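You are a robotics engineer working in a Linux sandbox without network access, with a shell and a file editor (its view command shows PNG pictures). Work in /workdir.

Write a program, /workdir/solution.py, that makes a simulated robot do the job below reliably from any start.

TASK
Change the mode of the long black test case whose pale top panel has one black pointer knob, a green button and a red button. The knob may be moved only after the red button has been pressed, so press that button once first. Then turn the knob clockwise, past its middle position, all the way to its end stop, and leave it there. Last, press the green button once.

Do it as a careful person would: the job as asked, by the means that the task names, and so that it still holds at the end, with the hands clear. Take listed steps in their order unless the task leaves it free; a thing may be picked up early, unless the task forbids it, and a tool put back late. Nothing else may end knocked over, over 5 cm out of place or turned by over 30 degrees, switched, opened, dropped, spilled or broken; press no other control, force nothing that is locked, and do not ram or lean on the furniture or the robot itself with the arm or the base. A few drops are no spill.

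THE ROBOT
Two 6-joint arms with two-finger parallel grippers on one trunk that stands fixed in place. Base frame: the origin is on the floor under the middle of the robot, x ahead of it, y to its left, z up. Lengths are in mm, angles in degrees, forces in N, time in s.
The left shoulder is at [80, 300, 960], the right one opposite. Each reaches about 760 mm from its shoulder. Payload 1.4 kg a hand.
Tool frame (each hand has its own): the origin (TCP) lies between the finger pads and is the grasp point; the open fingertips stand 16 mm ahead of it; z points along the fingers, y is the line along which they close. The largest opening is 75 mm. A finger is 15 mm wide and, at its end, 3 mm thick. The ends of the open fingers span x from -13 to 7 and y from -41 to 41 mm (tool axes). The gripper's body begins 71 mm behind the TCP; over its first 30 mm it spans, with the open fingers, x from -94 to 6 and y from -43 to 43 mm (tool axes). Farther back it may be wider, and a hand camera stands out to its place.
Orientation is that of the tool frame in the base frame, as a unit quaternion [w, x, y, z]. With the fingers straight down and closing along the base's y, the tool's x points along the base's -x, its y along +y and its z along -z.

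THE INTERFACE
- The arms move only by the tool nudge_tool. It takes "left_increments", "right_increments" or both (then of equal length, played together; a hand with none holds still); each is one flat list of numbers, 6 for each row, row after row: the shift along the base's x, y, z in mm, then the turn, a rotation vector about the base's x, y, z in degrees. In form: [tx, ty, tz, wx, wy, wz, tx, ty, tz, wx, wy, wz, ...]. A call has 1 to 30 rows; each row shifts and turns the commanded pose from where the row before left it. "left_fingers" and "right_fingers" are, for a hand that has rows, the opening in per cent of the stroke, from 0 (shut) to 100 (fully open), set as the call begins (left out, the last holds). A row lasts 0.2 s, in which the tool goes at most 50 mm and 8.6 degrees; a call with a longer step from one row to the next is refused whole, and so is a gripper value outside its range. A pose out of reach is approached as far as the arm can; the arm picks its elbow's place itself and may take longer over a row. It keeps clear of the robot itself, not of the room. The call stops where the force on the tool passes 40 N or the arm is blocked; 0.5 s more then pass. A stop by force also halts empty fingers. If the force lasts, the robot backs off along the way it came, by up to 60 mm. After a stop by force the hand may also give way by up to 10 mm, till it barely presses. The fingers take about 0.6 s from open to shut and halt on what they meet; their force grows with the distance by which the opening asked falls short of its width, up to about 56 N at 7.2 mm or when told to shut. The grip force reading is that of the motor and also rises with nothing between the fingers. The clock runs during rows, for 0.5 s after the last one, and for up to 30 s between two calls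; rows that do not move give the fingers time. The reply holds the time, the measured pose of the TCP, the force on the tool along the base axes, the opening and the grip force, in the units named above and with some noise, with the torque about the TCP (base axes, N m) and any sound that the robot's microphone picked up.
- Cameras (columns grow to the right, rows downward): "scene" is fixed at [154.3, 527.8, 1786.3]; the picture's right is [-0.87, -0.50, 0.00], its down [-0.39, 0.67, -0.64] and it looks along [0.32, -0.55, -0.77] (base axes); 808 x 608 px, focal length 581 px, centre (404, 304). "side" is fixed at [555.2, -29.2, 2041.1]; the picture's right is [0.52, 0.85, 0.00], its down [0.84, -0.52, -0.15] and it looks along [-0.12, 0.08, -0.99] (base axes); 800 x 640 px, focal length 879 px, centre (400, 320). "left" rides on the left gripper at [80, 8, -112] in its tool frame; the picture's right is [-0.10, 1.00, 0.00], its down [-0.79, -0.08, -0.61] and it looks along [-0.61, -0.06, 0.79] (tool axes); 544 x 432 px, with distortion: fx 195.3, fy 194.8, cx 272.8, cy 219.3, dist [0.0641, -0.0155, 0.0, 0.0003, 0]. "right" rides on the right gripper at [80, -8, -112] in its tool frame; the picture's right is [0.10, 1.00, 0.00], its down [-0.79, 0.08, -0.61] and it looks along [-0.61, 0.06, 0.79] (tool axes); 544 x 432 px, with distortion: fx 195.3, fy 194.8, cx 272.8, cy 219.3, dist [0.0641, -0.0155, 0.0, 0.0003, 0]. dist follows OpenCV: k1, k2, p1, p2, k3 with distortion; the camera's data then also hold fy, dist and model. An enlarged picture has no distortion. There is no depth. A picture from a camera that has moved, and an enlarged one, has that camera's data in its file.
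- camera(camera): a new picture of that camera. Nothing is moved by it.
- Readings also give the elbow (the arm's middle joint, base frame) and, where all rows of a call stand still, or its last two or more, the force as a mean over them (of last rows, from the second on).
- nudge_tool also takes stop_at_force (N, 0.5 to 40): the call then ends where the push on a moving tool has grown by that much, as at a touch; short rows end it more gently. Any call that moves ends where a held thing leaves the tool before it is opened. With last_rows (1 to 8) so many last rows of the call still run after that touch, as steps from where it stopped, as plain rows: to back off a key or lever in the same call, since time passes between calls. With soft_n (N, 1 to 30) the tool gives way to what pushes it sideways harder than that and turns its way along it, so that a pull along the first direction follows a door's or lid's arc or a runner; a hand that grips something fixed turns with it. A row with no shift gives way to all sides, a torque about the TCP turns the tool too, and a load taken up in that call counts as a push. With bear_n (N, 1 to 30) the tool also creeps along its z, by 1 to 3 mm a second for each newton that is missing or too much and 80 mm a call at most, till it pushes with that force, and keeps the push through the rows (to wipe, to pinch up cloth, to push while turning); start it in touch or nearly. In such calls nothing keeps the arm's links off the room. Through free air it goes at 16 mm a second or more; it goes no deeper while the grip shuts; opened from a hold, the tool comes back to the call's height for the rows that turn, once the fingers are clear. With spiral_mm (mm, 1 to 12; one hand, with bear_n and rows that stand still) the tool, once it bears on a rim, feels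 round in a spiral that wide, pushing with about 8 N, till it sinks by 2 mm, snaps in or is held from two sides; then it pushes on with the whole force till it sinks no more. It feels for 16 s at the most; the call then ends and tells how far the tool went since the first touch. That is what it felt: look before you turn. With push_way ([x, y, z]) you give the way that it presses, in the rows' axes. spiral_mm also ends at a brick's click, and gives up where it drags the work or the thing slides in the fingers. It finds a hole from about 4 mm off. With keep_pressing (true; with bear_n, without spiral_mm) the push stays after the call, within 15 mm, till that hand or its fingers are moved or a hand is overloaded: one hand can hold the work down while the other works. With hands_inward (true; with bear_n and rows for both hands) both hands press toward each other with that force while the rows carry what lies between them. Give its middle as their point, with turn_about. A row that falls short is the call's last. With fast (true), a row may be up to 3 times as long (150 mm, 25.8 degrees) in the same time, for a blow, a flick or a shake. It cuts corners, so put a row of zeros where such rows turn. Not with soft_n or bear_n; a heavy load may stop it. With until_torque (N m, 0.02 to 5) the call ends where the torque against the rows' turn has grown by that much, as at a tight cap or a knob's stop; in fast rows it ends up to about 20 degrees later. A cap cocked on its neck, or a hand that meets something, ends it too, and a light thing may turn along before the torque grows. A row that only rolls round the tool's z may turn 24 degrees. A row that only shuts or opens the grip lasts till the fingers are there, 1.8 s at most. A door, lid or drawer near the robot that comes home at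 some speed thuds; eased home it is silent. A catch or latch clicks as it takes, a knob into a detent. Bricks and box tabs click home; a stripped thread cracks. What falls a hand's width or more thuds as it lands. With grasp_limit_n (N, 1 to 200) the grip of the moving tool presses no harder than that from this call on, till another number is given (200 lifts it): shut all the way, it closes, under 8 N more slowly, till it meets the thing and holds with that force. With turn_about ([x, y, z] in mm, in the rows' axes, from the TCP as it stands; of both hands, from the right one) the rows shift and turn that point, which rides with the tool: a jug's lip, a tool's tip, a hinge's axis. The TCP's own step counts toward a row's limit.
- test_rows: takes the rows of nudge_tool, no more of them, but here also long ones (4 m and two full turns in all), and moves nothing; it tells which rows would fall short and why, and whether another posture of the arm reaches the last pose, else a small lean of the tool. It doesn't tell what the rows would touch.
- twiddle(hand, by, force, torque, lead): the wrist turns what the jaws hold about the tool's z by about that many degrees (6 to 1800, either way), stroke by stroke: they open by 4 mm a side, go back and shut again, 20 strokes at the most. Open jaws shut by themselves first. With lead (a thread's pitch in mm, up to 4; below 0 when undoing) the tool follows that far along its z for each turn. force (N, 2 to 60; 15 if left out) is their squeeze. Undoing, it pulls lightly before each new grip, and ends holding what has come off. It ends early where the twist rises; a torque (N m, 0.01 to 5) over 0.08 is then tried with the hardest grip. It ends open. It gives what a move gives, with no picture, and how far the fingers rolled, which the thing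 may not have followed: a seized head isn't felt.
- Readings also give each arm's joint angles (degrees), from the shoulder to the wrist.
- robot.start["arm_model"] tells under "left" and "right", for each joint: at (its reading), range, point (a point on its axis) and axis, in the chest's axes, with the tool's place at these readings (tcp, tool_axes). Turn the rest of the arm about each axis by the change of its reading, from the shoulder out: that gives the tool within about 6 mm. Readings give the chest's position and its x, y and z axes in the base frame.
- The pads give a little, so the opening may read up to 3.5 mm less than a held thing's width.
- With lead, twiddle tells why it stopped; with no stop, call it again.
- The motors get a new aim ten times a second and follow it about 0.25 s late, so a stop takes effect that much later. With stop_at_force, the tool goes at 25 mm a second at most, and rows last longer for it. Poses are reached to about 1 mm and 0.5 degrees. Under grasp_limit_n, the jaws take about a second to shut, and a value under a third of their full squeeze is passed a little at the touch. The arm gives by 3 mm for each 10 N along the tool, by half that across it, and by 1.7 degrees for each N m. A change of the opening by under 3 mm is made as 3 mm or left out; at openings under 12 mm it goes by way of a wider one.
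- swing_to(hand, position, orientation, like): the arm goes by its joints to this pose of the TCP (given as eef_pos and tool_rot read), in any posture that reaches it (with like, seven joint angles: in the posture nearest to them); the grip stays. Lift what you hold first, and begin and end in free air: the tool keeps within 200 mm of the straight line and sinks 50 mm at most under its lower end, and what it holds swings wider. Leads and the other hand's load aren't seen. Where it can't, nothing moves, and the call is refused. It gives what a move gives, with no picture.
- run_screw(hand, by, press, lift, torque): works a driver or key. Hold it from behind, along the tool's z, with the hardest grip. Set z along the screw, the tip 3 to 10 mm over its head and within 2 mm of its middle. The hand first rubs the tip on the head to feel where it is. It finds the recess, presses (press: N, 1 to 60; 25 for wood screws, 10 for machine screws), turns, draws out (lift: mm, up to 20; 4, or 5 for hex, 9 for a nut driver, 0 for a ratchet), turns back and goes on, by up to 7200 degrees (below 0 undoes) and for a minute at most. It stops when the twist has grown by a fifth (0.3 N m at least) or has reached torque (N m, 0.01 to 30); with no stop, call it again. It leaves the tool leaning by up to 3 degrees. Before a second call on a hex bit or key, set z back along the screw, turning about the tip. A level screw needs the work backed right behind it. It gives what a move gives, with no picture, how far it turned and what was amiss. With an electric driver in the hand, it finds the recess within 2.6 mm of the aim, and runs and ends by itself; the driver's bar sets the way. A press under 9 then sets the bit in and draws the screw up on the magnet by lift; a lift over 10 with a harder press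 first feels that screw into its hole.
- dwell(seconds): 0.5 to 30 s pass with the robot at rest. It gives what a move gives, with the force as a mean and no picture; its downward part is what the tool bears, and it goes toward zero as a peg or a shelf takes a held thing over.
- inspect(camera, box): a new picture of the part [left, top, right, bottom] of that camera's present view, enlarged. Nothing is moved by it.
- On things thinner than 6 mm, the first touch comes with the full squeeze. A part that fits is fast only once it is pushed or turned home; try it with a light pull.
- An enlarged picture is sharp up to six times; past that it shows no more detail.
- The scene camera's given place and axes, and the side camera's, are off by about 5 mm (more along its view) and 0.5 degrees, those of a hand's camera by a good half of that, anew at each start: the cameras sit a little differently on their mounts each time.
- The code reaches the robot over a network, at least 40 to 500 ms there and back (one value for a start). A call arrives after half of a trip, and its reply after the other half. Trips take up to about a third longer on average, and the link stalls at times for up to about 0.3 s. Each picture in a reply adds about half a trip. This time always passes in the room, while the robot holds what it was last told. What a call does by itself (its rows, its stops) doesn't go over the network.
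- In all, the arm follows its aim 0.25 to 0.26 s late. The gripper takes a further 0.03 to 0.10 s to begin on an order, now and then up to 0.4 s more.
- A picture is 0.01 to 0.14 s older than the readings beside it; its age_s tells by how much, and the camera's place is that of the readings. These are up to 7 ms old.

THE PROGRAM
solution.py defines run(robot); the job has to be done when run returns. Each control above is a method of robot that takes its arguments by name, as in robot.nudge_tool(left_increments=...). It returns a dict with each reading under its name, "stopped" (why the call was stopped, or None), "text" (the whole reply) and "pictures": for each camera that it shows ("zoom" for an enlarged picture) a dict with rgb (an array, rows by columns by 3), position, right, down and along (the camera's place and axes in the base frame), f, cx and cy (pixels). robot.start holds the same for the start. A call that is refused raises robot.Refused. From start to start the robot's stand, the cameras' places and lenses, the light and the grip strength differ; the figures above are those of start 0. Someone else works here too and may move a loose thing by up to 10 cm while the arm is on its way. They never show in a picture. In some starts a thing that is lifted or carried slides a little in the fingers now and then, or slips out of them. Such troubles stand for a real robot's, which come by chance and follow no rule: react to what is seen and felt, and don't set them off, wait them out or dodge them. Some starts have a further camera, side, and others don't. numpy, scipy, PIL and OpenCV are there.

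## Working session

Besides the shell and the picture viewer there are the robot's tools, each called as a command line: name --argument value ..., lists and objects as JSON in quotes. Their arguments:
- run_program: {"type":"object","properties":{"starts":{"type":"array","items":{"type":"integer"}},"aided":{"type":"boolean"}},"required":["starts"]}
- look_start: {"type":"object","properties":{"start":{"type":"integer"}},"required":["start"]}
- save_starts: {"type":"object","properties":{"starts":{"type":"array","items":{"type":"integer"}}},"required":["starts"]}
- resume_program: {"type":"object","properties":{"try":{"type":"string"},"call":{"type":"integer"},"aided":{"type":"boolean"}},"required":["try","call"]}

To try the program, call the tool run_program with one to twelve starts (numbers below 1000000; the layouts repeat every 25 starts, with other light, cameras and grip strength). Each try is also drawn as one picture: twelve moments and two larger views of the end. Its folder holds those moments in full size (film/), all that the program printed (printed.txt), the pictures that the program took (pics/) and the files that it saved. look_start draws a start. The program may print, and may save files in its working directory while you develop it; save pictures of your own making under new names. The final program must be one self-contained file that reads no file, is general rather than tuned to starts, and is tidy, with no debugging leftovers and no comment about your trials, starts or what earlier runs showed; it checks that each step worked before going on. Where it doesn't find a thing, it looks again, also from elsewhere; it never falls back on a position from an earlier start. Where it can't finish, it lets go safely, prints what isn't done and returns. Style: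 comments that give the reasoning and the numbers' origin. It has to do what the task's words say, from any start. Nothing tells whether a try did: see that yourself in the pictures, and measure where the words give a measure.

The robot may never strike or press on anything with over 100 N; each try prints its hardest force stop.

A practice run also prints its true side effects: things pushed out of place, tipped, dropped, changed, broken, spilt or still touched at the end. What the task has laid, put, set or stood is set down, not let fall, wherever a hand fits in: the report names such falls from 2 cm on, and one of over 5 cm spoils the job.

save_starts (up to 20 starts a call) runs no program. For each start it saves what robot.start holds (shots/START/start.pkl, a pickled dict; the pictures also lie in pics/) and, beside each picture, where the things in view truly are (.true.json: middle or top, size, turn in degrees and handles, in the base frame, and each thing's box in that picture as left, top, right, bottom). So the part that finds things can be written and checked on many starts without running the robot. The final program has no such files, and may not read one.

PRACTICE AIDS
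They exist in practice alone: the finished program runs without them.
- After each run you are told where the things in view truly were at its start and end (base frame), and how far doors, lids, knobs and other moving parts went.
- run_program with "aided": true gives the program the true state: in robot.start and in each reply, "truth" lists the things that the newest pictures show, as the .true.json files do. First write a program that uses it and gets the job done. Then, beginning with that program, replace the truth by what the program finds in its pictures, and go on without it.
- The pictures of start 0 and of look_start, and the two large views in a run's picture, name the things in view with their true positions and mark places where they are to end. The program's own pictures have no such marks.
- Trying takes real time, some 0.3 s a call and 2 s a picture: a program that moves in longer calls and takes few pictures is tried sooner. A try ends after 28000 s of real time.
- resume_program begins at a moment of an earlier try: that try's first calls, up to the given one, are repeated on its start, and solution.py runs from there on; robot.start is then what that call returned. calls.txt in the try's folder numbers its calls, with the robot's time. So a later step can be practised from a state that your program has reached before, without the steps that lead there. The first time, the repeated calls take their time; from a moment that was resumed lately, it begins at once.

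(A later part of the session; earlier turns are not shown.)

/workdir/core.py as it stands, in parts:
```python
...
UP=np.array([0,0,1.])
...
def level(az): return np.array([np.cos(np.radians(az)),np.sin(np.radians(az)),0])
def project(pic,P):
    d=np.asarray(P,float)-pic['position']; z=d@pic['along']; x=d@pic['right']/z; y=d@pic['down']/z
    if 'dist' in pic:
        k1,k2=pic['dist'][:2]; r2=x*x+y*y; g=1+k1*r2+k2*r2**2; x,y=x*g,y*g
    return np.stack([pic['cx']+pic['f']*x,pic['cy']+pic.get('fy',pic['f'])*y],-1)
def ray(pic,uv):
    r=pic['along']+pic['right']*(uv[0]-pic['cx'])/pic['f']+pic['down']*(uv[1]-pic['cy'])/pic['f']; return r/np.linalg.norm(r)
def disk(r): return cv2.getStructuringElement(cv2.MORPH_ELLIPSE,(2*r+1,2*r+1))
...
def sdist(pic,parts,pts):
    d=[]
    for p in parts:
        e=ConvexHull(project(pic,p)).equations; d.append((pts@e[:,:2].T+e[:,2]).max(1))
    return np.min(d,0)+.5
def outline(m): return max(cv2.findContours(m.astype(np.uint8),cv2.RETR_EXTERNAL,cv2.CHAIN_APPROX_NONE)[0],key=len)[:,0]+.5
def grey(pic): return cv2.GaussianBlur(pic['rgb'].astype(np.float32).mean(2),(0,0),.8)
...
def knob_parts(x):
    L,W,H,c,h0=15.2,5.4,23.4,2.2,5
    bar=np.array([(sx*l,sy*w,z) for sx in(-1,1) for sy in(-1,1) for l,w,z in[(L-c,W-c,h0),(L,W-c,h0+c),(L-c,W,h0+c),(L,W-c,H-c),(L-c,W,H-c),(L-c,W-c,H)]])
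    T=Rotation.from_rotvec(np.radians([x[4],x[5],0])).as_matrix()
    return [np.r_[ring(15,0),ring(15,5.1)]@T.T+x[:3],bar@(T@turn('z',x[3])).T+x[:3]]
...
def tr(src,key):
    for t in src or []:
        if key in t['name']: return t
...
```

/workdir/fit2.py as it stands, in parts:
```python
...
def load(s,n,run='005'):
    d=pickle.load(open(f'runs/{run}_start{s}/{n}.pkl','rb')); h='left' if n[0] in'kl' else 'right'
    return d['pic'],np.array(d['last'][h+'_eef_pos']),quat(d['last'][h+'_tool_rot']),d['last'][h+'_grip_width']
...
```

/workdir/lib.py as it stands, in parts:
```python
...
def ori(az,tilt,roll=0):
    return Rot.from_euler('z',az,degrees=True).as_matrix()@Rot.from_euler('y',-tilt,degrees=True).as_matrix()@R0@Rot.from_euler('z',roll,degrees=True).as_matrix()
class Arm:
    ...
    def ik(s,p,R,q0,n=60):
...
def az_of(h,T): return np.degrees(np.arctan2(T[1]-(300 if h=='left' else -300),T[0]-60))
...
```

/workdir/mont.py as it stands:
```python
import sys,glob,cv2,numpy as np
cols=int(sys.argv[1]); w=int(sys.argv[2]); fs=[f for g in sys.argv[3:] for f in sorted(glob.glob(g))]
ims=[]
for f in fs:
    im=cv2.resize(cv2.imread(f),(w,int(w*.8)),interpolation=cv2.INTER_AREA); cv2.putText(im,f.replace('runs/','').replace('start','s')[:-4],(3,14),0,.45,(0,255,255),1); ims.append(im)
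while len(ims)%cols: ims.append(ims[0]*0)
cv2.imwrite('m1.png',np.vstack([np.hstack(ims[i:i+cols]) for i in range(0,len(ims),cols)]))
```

View /workdir/m1.png

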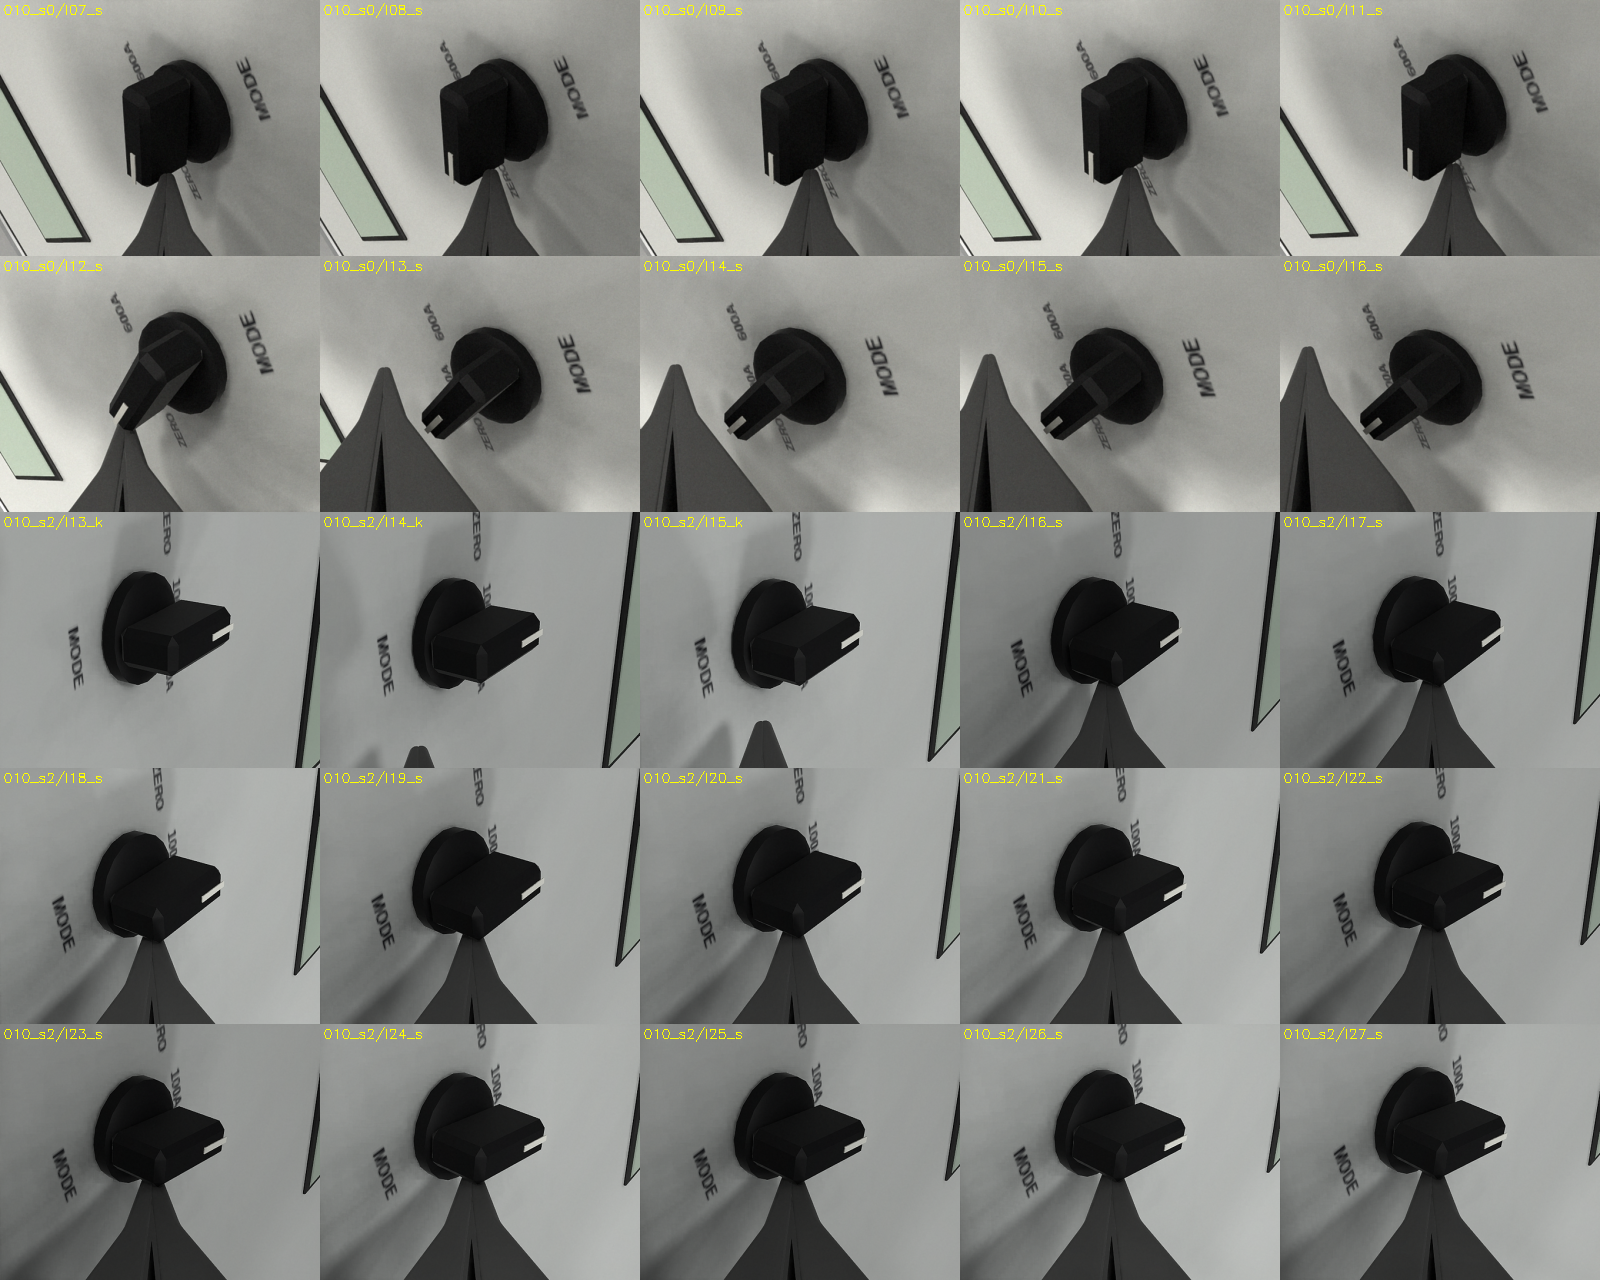

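```bash
cd /workdir && tail -n 22 runs/010_start0/log.txt | cut -c1-330; tail -12 runs/010_start0/calls.txt | cut -c1-200
```

```text
101.0 left d [-129.3  129.    19.3  -66.     9.7   33.8] lag [-12.8   5.  -14.9] F [2.6, -1.0, 4.8] T [-0.03, 0.0, 0.09]  []
104.4 right d [172.5 166.2 -39.  -62.  -29.9  67.4] lag [ 0.4 -0.9  2.4] F [-4.4, -1.6, -6.7] T [0.06, -0.03, -0.08]  []
     miss [-2.7 -1.5  2.2] [ 0.9 -0.2 -0.6]
105.7 right d [ 69.4  54.2 -42.1  -0.9   0.2   0.6] lag [ 0.2 -0.9  5.3] F [-9.3, -5.1, -8.9] T [0.01, -0.14, -0.01]  []
     miss [-0.3  0.1  2.8] [0.1 0.  0.2]
green [ 580.4   -9.  1119.6] 0.09136830837966053
107.1 right d [30.5 27.5 -3.6 -0.1 -0.  -0.2] lag [-12.7  -9.9  10.1] F [-1.3, -1.5, 0.0] T [0.02, -0.04, 0.07]  ["right hand out of reach, approached as far as the arm can: row 4 (row 4: the arm can't take that pose from this posture; short by 8.0 mm and 0.0 degrees)"]
     miss [-12.9  -8.7   5. ] [ 0.3 -0.5  0.8]
green [ 589.1  -13.8 1122. ] 0.08452493190329172
108.5 right d [ 21.6   4.  -15.6   0.    0.    0. ] lag [-23.9 -12.6   7.4] F [0.0, -0.7, 0.5] T [-0.07, 0.14, -0.02]  ["right hand out of reach, approached as far as the arm can: row 3 (row 3: the arm can't take that pose from this posture; short by 9.0 mm and 0.0 degrees)"]
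     miss [-11.4  -3.   -3.1] 
green [ 584.1   -9.3 1122.6] 0.08421199042945675
110.5 right d [ 6.4  7.6 -8.3  0.   0.   0. ] lag [-20.2 -11.7   6.2] F [-0.7, -0.7, 1.9] T [-0.03, 0.07, -0.02]  []
     miss [ 3.8  1.  -1. ] 
green [ 581.8   -7.9 1121.7] 0.09632605225506469
113.4 right d [-16.8  -8.1 -57.9   0.    0.    0. ] lag [-4.8 -1.3 41.7] F [4.4, 2.3, 6.5] T [0.04, 0.05, -0.01]  ['heard: click, click, click']
PRESS green 3 [ 6.1  2.7 -5.6] 3.0
115.1 right d [ 2.7  2.2 75.   0.   0.   0. ] lag [-19.5 -10.6   8.3] F [-3.5, -2.8, 0.4] T [0.04, -0.1, 0.02]  []
LIFT 0
116.5 right d [-89.6 -64.2  56.1   0.    0.    0. ] lag [-17.5  -7.8   2. ] F [2.6, 3.0, 5.2] T [0.02, 0.0, -0.09]  []
     miss [ 1.8  2.6 -6.5] 
119.8 right d [-175.6 -177.2   33.5   62.6   29.7  -68. ] lag [-14.1  -9.9  -1. ] F [0.1, 1.4, -2.6] T [-0.09, -0.07, 0.0]  []
108 105.7 s inspect
109 107.1 s nudge_tool
110 107.2 s inspect
111 108.5 s nudge_tool
112 108.5 s inspect
113 110.5 s nudge_tool
114 110.6 s inspect
115 113.4 s nudge_tool
116 113.5 s inspect
117 115.1 s nudge_tool
118 116.5 s nudge_tool
119 119.8 s nudge_tool
```

```bash
cd /workdir && cat > reach2.py <<'E'
from lib import *
st=pickle.load(open('shots/1/start.pkl','rb'))
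A={h:Arm(st,h) for h in('left','right')}
print(A['right'].rng.tolist()); print(A['right'].pt.round(0).tolist()); print(A['right'].ax.round(2).tolist(),A['right'].tcp,A['right'].at)
def el(h,T,az,tilt,roll):
    R=ori(az,tilt,roll); P=np.array(T,float)-R@[7,0,16]
    q,e=A[h].ik(P,R,[20,50,60,30,90,np.clip(-roll if h=='left' else roll,-100,100)],40)
    return '%3d/%4d'%(q[2],q[5]) if e<1 else '       .'
for h,T,roll,das in[('right',(585,-15,1100),-85,(-10,0,10,20)),('right',(585,-15,1122),-85,(-10,0,10,20)),('right',(585,-15,1150),-85,(-10,0,10,20)),('right',(585,-15,1122),85,(-20,-10,0,10)),('left',(605,120,1120),-85,(-20,-10,0)),('left',(580,105,1120),85,(0,10,18,25)),('left',(580,105,1150),85,(0,10,18,25))]:
    print(h,T,roll,'tilts 46..58')
    for da in das: print('  %4d'%da,' '.join(el(h,T,az_of(h,T)+da,t,roll) for t in range(46,60,2)))
E
python reach2.py
```

```text
[[-148.0, 173.0], [-88.0, 118.0], [2.0, 175.0], [-88.0, 88.0], [2.0, 178.0], [-118.0, 118.0]]
[[60.0, -300.0, 919.0], [76.0, -312.0, 960.0], [81.0, -315.0, 1224.0], [280.0, -461.0, 1275.0], [312.0, -485.0, 1201.0], [281.0, -462.0, 1165.0]]
[[0.0, 0.0, 1.0], [0.59, 0.81, 0.0], [0.59, 0.81, 0.0], [0.59, 0.81, 0.0], [-0.81, 0.59, -0.0], [-0.0, -0.01, -1.0]] [ 236.4 -463.1 1034.5] [-36.18   1.31  90.82  87.58  90.54 -35.9 ]
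right (585, -15, 1100) -85 tilts 46..58
   -10        .  17/ -72  34/ -72  43/ -72  50/ -73  55/ -73  60/ -74
     0  27/ -80  39/ -80  46/ -80  53/ -81  58/ -81  63/ -81  67/ -81
    10  37/ -89  45/ -89  51/ -89  57/ -89  62/ -89  66/ -88  70/ -88
    20  37/ -98  45/ -98  52/ -98  57/ -97  62/ -97  66/ -96  70/ -96
right (585, -15, 1122) -85 tilts 46..58
   -10        .        .        .  27/ -72  38/ -73  46/ -73  52/ -74
     0        .  13/ -80  33/ -80  42/ -81  49/ -81  55/ -81  60/ -81
    10        .  30/ -89  40/ -89  48/ -89  54/ -89  59/ -88  64/ -88
    20        .  31/ -98  40/ -98  48/ -97  54/ -97  59/ -96  64/ -96
right (585, -15, 1150) -85 tilts 46..58
   -10        .        .        .        .        .  25/ -73  37/ -74
     0        .        .        .        .  32/ -81  41/ -81  48/ -81
    10        .        .        .  28/ -89  39/ -89  47/ -88  53/ -88
    20        .        .        .  28/ -97  39/ -97  47/ -96  53/ -96
right (585, -15, 1122) 85 tilts 46..58
   -20        .  30/  98  40/  98  48/  97  54/  97  59/  96  63/  96
   -10        .  30/  89  40/  89  48/  89  54/  89  59/  88  64/  88
     0        .  13/  80  33/  80  42/  81  49/  81  55/  81  60/  81
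    10        .        .        .  27/  72  38/  73  46/  73  52/  74
left (605, 120, 1120) -85 tilts 46..58
   -20        .        .        .  28/  64  39/  64  46/  65  52/  66
   -10        .  29/  71  40/  72  47/  72  53/  73  58/  73  63/  74
     0  34/  80  43/  80  50/  80  56/  80  61/  81  65/  81  70/  81
left (580, 105, 1120) 85 tilts 46..58
     0  47/ -80  53/ -80  59/ -80  63/ -80  68/ -80  72/ -81  76/ -81
    10  36/ -71  44/ -71  51/ -72  56/ -72  61/ -72  66/ -73  70/ -73
    18        .  30/ -64  40/ -64  47/ -65  53/ -66  58/ -66  63/ -67
    25        .        .  13/ -58  33/ -59  41/ -59  48/ -60  54/ -61
left (580, 105, 1150) 85 tilts 46..58
     0  20/ -80  36/ -80  44/ -80  51/ -80  57/ -80  62/ -81  66/ -81
    10        .        .  32/ -72  41/ -72  49/ -72  54/ -73  60/ -73
    18        .        .        .  24/ -65  36/ -66  44/ -66  51/ -67
    25        .        .        .        .        .  27/ -60  38/ -61
```

```bash
cd /workdir && cat > vis.py <<'E'
import os; os.chdir('/tmp'); exec(open('/workdir/core.py').read()); os.chdir('/workdir')
import glob,time
def fit_knob2(pic,guess,az,tilt=(0,0),wt=.5):
    g=grey(pic); mm=pic['f']/np.linalg.norm(guess-pic['position']); fm=pic['finger']
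    pale=np.percentile(g,70)
    core=ndimage.binary_opening((g<.3*pale)&~fm,disk(int(1.5*mm))); lab,k=ndimage.label(core); c=project(pic,guess+12*UP)
    i=min([i for i in range(1,k+1) if (lab==i).sum()>300*mm*mm],key=lambda i:np.linalg.norm(np.array(ndimage.center_of_mass(lab==i))[::-1]-c))
    m=(lab==i).astype(np.uint8); low=np.median(g[m>0])
    bg=cv2.dilate(g,disk(4))
    raw=((g<(bg+low)/2)|(cv2.erode(m,disk(2))>0))&(cv2.dilate(m,disk(int(3*mm)))>0)&~fm
    m=cv2.morphologyEx(raw.astype(np.uint8),cv2.MORPH_OPEN,disk(2))
    m=cv2.morphologyEx(m,cv2.MORPH_CLOSE,disk(int(1.5*mm))); m=cv2.morphologyEx(m,cv2.MORPH_OPEN,disk(int(1.2*mm)))
    pts=outline(m); h,w=m.shape
    raw&=cv2.dilate(fm.astype(np.uint8),disk(3))==0
    pts=pts[raw[pts[:,1].astype(int),pts[:,0].astype(int)]&(pts.min(1)>2)&(pts[:,0]<w-2)&(pts[:,1]<h-2)][::3]
    x0=pic['position']+ray(pic,pts.mean(0))*np.linalg.norm(guess+12*UP-pic['position'])-12*UP
    best=None
    for a in az:
        f=least_squares(lambda x:np.r_[sdist(pic,knob_parts(x),pts),(x[4:]-tilt)*wt],[*x0,a,*tilt],loss='soft_l1',x_scale=[1,1,1,3,3,3],diff_step=None,ftol=1e-4)
        if best is None or f.cost<best.cost: best=f
    return best.x,np.mean(np.abs(best.fun))/mm,pts
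def overlay(pic,x,pts,S=1.8):
    ce=project(pic,x[:3]+12*UP); o=np.maximum((ce-125).astype(int),0)
    im=(255*(pic['rgb'][o[1]:o[1]+250,o[0]:o[0]+250,::-1]/255.)**.5).astype(np.uint8)
    im=cv2.copyMakeBorder(im,0,250-im.shape[0],0,250-im.shape[1],0); im=cv2.resize(im,None,fx=S,fy=S,interpolation=cv2.INTER_CUBIC)
    for p in knob_parts(x):
        u=project(pic,p); h=ConvexHull(u); cv2.polylines(im,[((u[h.vertices]-o)*S).astype(np.int32)],True,(0,0,255),1)
    for p in pts: cv2.circle(im,tuple(((p-o)*S).astype(int)),1,(0,255,0),-1)
    return im
if __name__=='__main__':
    import sys
    ims=[]
    for d0 in sys.argv[1:]:
      for f in sorted(glob.glob(d0)):
        d=pickle.load(open(f,'rb')); pic=d['pic']; t=tr(d['truth'],'dial'); t0=time.time()
        x,e,pts=fit_knob2(pic,np.array(t['pivot'])+5*UP,[45,0,-45])
        print(f[5:],(x[:3]-t['pivot']).round(1),'ang err %.1f'%(x[3]-50+t['now']),x[4:].round(1),'e %.2f'%e,t['now'],'%.1fs'%(time.time()-t0))
        ims.append(overlay(pic,x,pts))
    ims=ims[:12]
    while len(ims)%4: ims.append(ims[0]*0)
    cv2.imwrite('m1.png',np.vstack([np.hstack(ims[i:i+4]) for i in range(0,len(ims),4)]))
E
python vis.py 'runs/009_start2/l*_[kse].pkl' 'runs/010_start1/l*_[kse].pkl'
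```

```text
009_start2/l03_k.pkl [ 4.1 -3.8  0.5] ang err 2.3 [-0.6  1.7] e 0.08 0.0 0.1s
009_start2/l04_k.pkl [ 4.1 -2.4  1.1] ang err 2.1 [-1.1  1.7] e 0.14 0.0 0.1s
009_start2/l05_k.pkl [ 4.3 -3.5  1.2] ang err 2.2 [-0.9  1.3] e 0.07 0.0 0.1s
009_start2/l06_k.pkl [ 3.9 -4.1  1.3] ang err 2.2 [-0.9  1.4] e 0.08 0.0 0.1s
009_start2/l07_k.pkl [ 3.6 -4.7  1.8] ang err 2.3 [-0.8  1.4] e 0.06 0.0 0.2s
009_start2/l08_s.pkl [ 3.4 -5.1  1.6] ang err -177.6 [-0.9  1.1] e 0.06 0.0 0.1s
009_start2/l09_s.pkl [ 3.3 -5.5  1.5] ang err 2.2 [-0.9  1.6] e 0.07 0.2 0.2s
009_start2/l10_s.pkl [ 3.2 -6.   1.7] ang err -177.6 [-1.   1.3] e 0.07 1.7 0.1s
009_start2/l11_s.pkl [ 3.4 -6.2  1.9] ang err 2.6 [-0.8  1.2] e 0.08 4.0 0.1s
009_start2/l12_s.pkl [ 2.9 -6.5  2. ] ang err 3.8 [-1.   2.8] e 0.19 53.6 0.1s
009_start2/l13_s.pkl [ 2.3 -7.2  1.7] ang err 6.9 [-1.9  3.3] e 0.40 55.3 0.1s
009_start2/l14_e.pkl [ 4.2 -2.3  0.8] ang err 1.5 [-0.9  3.3] e 0.13 52.2 0.1s
010_start1/l03_k.pkl [10.4  1.5 14.8] ang err 2.4 [-2.6 -1.2] e 0.08 0.0 0.1s
010_start1/l04_k.pkl [ 9.5  2.4 14.9] ang err 2.4 [-2.6 -1.6] e 0.08 0.0 0.1s
010_start1/l05_k.pkl [ 9.4  2.1 14.5] ang err 2.6 [-2.6 -1.6] e 0.07 0.0 0.2s
010_start1/l06_k.pkl [ 8.5  1.2 13.7] ang err 2.6 [-2.7 -1.7] e 0.07 0.0 0.1s
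010_start1/l07_s.pkl [ 8.3 -0.  13. ] ang err 2.4 [-2.7 -1.4] e 0.08 0.4 0.2s
010_start1/l08_s.pkl [ 8.4 -0.5 12.7] ang err 2.4 [-2.8 -1.5] e 0.09 0.6 0.1s
010_start1/l09_s.pkl [ 8.5 -0.8 12.8] ang err 2.4 [-2.8 -1.6] e 0.09 1.6 0.1s
010_start1/l10_s.pkl [ 8.9 -1.1 12.3] ang err 2.7 [-2.8 -1.8] e 0.09 2.8 0.1s
010_start1/l11_s.pkl [ 7.7 -1.4 12.1] ang err 3.6 [-3.7 -0.1] e 0.44 51.3 0.2s
010_start1/l12_e.pkl [10.2  1.1 13.1] ang err 3.9 [-2.6  0.5] e 0.12 51.3 0.1s
010_start1/l13_k.pkl [ 0.5 -6.   5.3] ang err 2.3 [-4.4 -0.9] e 0.10 51.3 0.1s
010_start1/l14_k.pkl [-0.1 -2.5  7.4] ang err 3.0 [-4.3 -2. ] e 0.12 51.3 0.1s
010_start1/l15_k.pkl [-0.6 -3.1  7.3] ang err 3.0 [-4.1 -1.9] e 0.12 51.3 0.1s
010_start1/l16_k.pkl [-1.2 -3.1  6.5] ang err 2.9 [-3.9 -1.8] e 0.12 51.3 0.1s
010_start1/l17_s.pkl [-1.  -3.8  6.3] ang err 2.8 [-4.2 -2. ] e 0.10 51.3 0.1s
010_start1/l18_s.pkl [-1.5 -3.3  6.6] ang err 3.1 [-3.9 -2.1] e 0.11 51.3 0.1s
010_start1/l19_s.pkl [-1.5 -3.   6.9] ang err 3.1 [-4.  -2.1] e 0.10 51.2 0.1s
010_start1/l20_s.pkl [-1.6 -2.4  7.2] ang err 3.0 [-3.9 -2. ] e 0.10 51.2 0.2s
010_start1/l21_s.pkl [-1.6 -2.   7.3] ang err 3.8 [-3.4 -1.9] e 0.10 51.2 0.2s
010_start1/l22_s.pkl [-1.2 -1.5  7.3] ang err 3.7 [-3.5 -1.9] e 0.09 51.2 0.1s
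010_start1/l23_s.pkl [-1.1 -1.   7.5] ang err 3.3 [-3.5 -1.9] e 0.09 51.9 0.1s
010_start1/l24_s.pkl [-0.7 -0.5  7.6] ang err 3.7 [-3.5 -2.3] e 0.09 53.0 0.1s
010_start1/l25_s.pkl [-1.   0.   7.6] ang err 3.5 [-3.3 -1.8] e 0.09 53.8 0.1s
010_start1/l26_s.pkl [-0.6  0.5  7.8] ang err 3.9 [-3.1 -2. ] e 0.10 54.7 0.1s
010_start1/l27_s.pkl [-0.6  1.   8.1] ang err 3.7 [-3.3 -2.1] e 0.10 57.0 0.2s
010_start1/l28_s.pkl [-0.2  1.9  8.2] ang err 3.8 [-3.3 -2.1] e 0.09 57.6 0.1s
010_start1/l29_e.pkl [ 1.8 -9.1  7.8] ang err 2.2 [-3.9 -1.1] e 0.09 57.7 0.1s
```

View /workdir/m1.png

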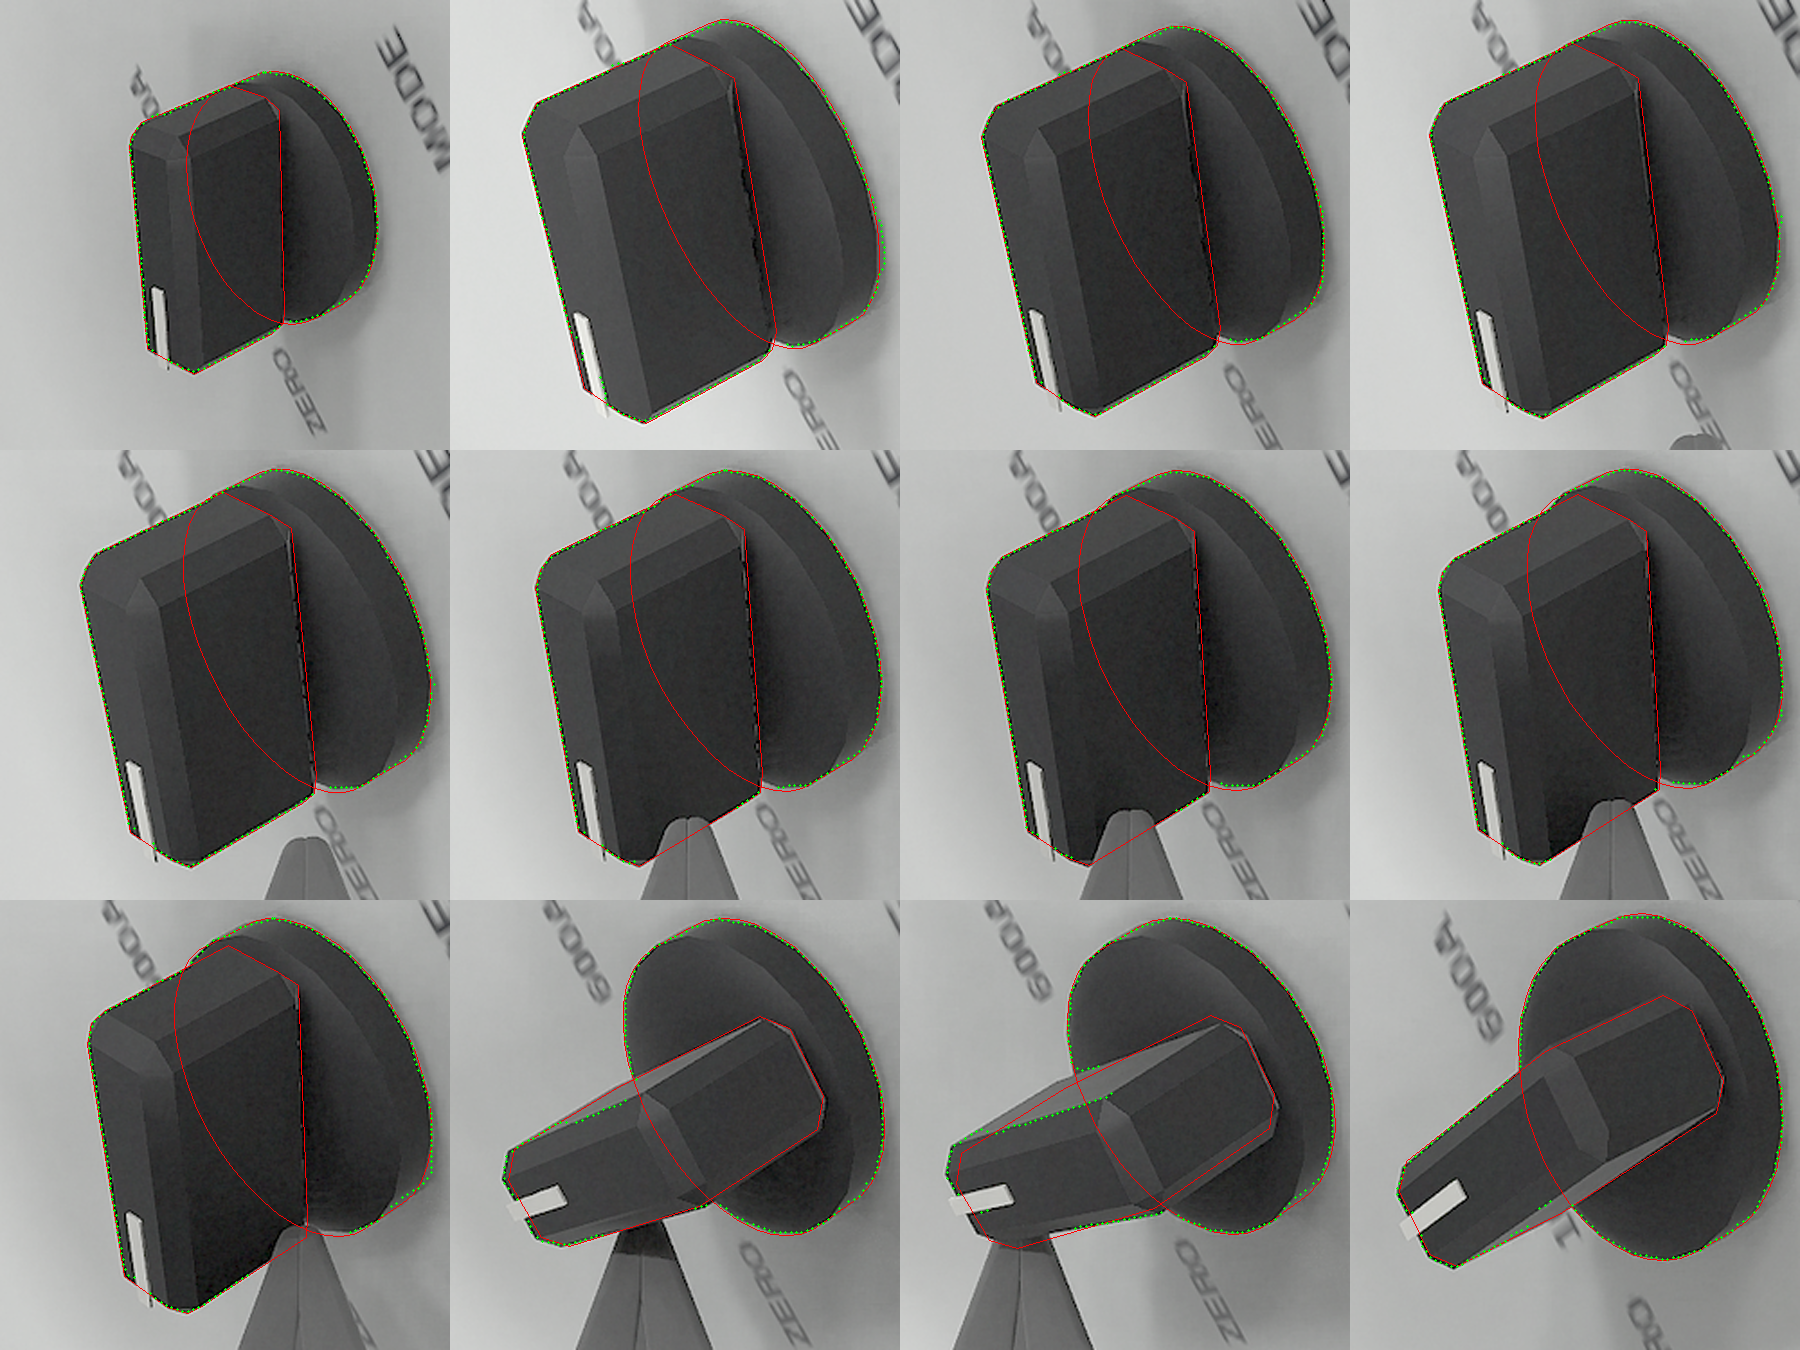

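```bash
cd /workdir && cat > cont.py <<'E'
from vis import *
for run in('009','010'):
  for s in range(3):
    out=[]
    for f in sorted(glob.glob(f'runs/{run}_start{s}/l*_s.pkl')):
        d=pickle.load(open(f,'rb')); pic=d['pic']; t=tr(d['truth'],'dial')
        x,e,pts=fit_knob2(pic,np.array(t['pivot'])+5*UP,[50-t['now']])
        p=d['P']+d['R']@d['tip']-x[:3]
        if np.hypot(*p[:2])<17: out.append('%.0f:(%.1f %.1f %.0f)'%(t['now'],p@level(x[3]),p@level(x[3]+90),p[2]))
    print(run,s,' '.join(out))
E
python cont.py; python - <<'E'
import pickle
st=pickle.load(open('/workdir/shots/1/start.pkl','rb'))
print(st.keys()); print({k:(v if k!='rgb' else v.shape) for k,v in st['pictures']['left'].items()})
E
```

```text
009 0 0:(6.7 7.6 21) 0:(8.0 7.7 16) 0:(8.6 7.3 14) 0:(8.6 7.2 14) 1:(9.6 6.8 12) 2:(10.6 7.2 9) 12:(11.9 7.3 6)
009 1 0:(8.1 9.4 18) 0:(10.7 7.1 17) 1:(11.2 7.3 16) 3:(12.5 7.1 13) 14:(13.0 7.3 9)
009 2 0:(8.2 9.4 19) 0:(9.6 6.0 17) 2:(10.6 5.9 13) 4:(11.0 6.3 8) 54:(13.1 7.0 10)
010 0 0:(10.2 7.8 17) 0:(10.7 7.3 15) 0:(10.7 7.4 15) 1:(11.0 7.6 15) 2:(11.2 7.6 13) 24:(-5.8 -10.8 15) 24:(-3.5 -12.0 11) 24:(-2.9 -12.1 11) 24:(-3.2 -12.6 11) 24:(-2.4 -13.6 10) 24:(-1.8 -14.7 10) 24:(-2.0 -14.9 10) 24:(-2.3 -14.9 10) 24:(-1.8 -15.7 9) 24:(-2.2 -16.0 9) 24:(-2.8 -16.3 10) 24:(-3.1 -16.5 10)
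010 1 0:(10.1 8.2 18) 1:(11.2 8.0 16) 2:(12.2 7.8 13) 3:(12.4 7.8 12) 51:(-6.4 -5.5 15) 51:(-2.8 -5.7 15) 51:(-0.7 -5.7 13) 51:(1.1 -6.0 12) 51:(1.2 -5.9 12) 51:(1.0 -6.3 12) 52:(1.1 -6.5 12) 53:(0.6 -6.8 12) 54:(0.9 -6.8 12) 55:(0.9 -7.0 12) 57:(0.8 -6.9 11) 58:(0.9 -7.4 11)
010 2 0:(9.6 6.2 18) 1:(10.9 6.0 14) 6:(12.0 5.9 11) 52:(12.8 6.9 13) 52:(-8.1 -7.2 13) 52:(-5.6 -7.4 13) 52:(-5.7 -7.5 13) 52:(-5.7 -7.6 13) 55:(-5.4 -7.8 12) 62:(-4.7 -7.0 13) 63:(-4.3 -6.5 12) 65:(-4.3 -6.8 12) 67:(-4.3 -6.9 12) 68:(-4.2 -6.9 12) 70:(-3.8 -6.9 12) 71:(-4.0 -6.8 12)
dict_keys(['stopped', 'text', 'time_s', 'left_eef_pos', 'left_tool_rot', 'left_force', 'left_ft_torque', 'left_grip_width', 'left_gripper_force', 'left_joint angles', 'left_elbow', 'right_eef_pos', 'right_tool_rot', 'right_force', 'right_ft_torque', 'right_grip_width', 'right_gripper_force', 'right_joint angles', 'right_elbow', 'chest position', 'chest axes', 'pictures', 'arm_model'])
{'position': array([ 226.8,  306.8, 1143.7]), 'right': array([ 0.0964,  0.9954, -0.0032]), 'down': array([ 0.7819, -0.0737,  0.6191]), 'along': array([ 0.616 , -0.0623, -0.7853]), 'f': 195.3, 'cx': 272.8, 'cy': 219.3, 'fy': 194.8, 'dist': array([ 0.0641, -0.0155,  0.    ,  0.0003,  0.    ]), 'model': 'radial', 'age_s': 0.036, 'rgb': (432, 544, 3)}
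```

```bash
cd /workdir && python mont.py 6 300 'runs/005_start[0-5]/left_open.png' 'runs/005_start[0-5]/right_open.png' 'runs/005_start[0-5]/left_look.png' 'runs/005_start[0-5]/right_look.png'
```

```text
(no output)
```

View /workdir/m1.png

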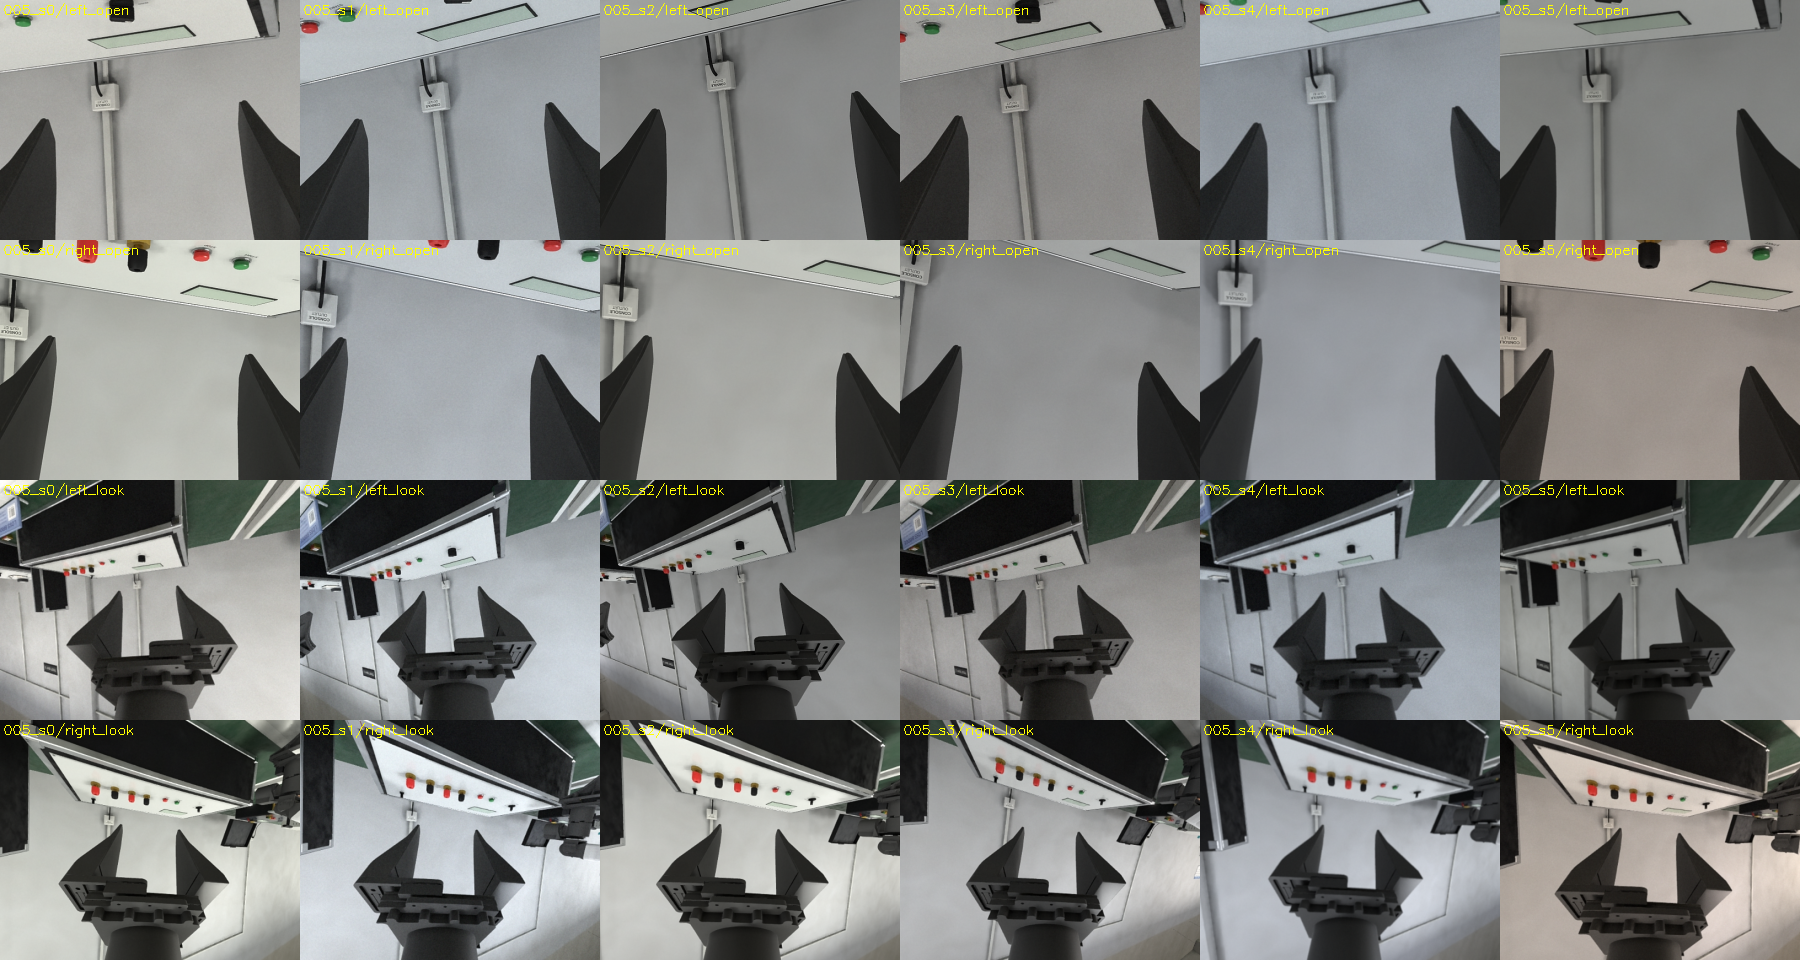

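save_starts --starts '[13,14,15,16,17,18,19,20,21,22,23,24,25,26,27,28,29,30,31,32]'

```text
shots/13: start.pkl, pics/000_scene.true.json, pics/000_right.true.json, pics/000_left.true.json, pics/000_side.true.json
shots/14: start.pkl, pics/000_scene.true.json, pics/000_right.true.json, pics/000_left.true.json, pics/000_side.true.json
shots/15: start.pkl, pics/000_scene.true.json, pics/000_right.true.json, pics/000_left.true.json, pics/000_side.true.json
shots/16: start.pkl, pics/000_scene.true.json, pics/000_right.true.json, pics/000_left.true.json, pics/000_side.true.json
shots/17: start.pkl, pics/000_scene.true.json, pics/000_right.true.json, pics/000_left.true.json, pics/000_side.true.json
shots/18: start.pkl, pics/000_scene.true.json, pics/000_right.true.json, pics/000_left.true.json, pics/000_side.true.json
shots/19: start.pkl, pics/000_scene.true.json, pics/000_right.true.json, pics/000_left.true.json, pics/000_side.true.json
shots/20: start.pkl, pics/000_scene.true.json, pics/000_right.true.json, pics/000_left.true.json, pics/000_side.true.json
shots/21: start.pkl, pics/000_scene.true.json, pics/000_right.true.json, pics/000_left.true.json, pics/000_side.true.json
shots/22: start.pkl, pics/000_scene.true.json, pics/000_right.true.json, pics/000_left.true.json, pics/000_side.true.json
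shots/23: start.pkl, pics/000_scene.true.json, pics/000_right.true.json, pics/000_left.true.json, pics/000_side.true.json
shots/24: start.pkl, pics/000_scene.true.json, pics/000_right.true.json, pics/000_left.true.json, pics/000_side.true.json
shots/25: start.pkl, pics/000_scene.true.json, pics/000_right.true.json, pics/000_left.true.json, pics/000_side.true.json
shots/26: start.pkl, pics/000_scene.true.json, pics/000_right.true.json, pics/000_left.true.json, pics/000_side.true.json
shots/27: start.pkl, pics/000_scene.true.json, pics/000_right.true.json, pics/000_left.true.json, pics/000_side.true.json
shots/28: start.pkl, pics/000_scene.true.json, pics/000_right.true.json, pics/000_left.true.json, pics/000_side.true.json
shots/29: start.pkl, pics/000_scene.true.json, pics/000_right.true.json, pics/000_left.true.json, pics/000_side.true.json
shots/30: start.pkl, pics/000_scene.true.json, pics/000_right.true.json, pics/000_left.true.json, pics/000_side.true.json
shots/31: start.pkl, pics/000_scene.true.json, pics/000_right.true.json, pics/000_left.true.json, pics/000_side.true.json
shots/32: start.pkl, pics/000_scene.true.json, pics/000_right.true.json, pics/000_left.true.json, pics/000_side.true.json
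```

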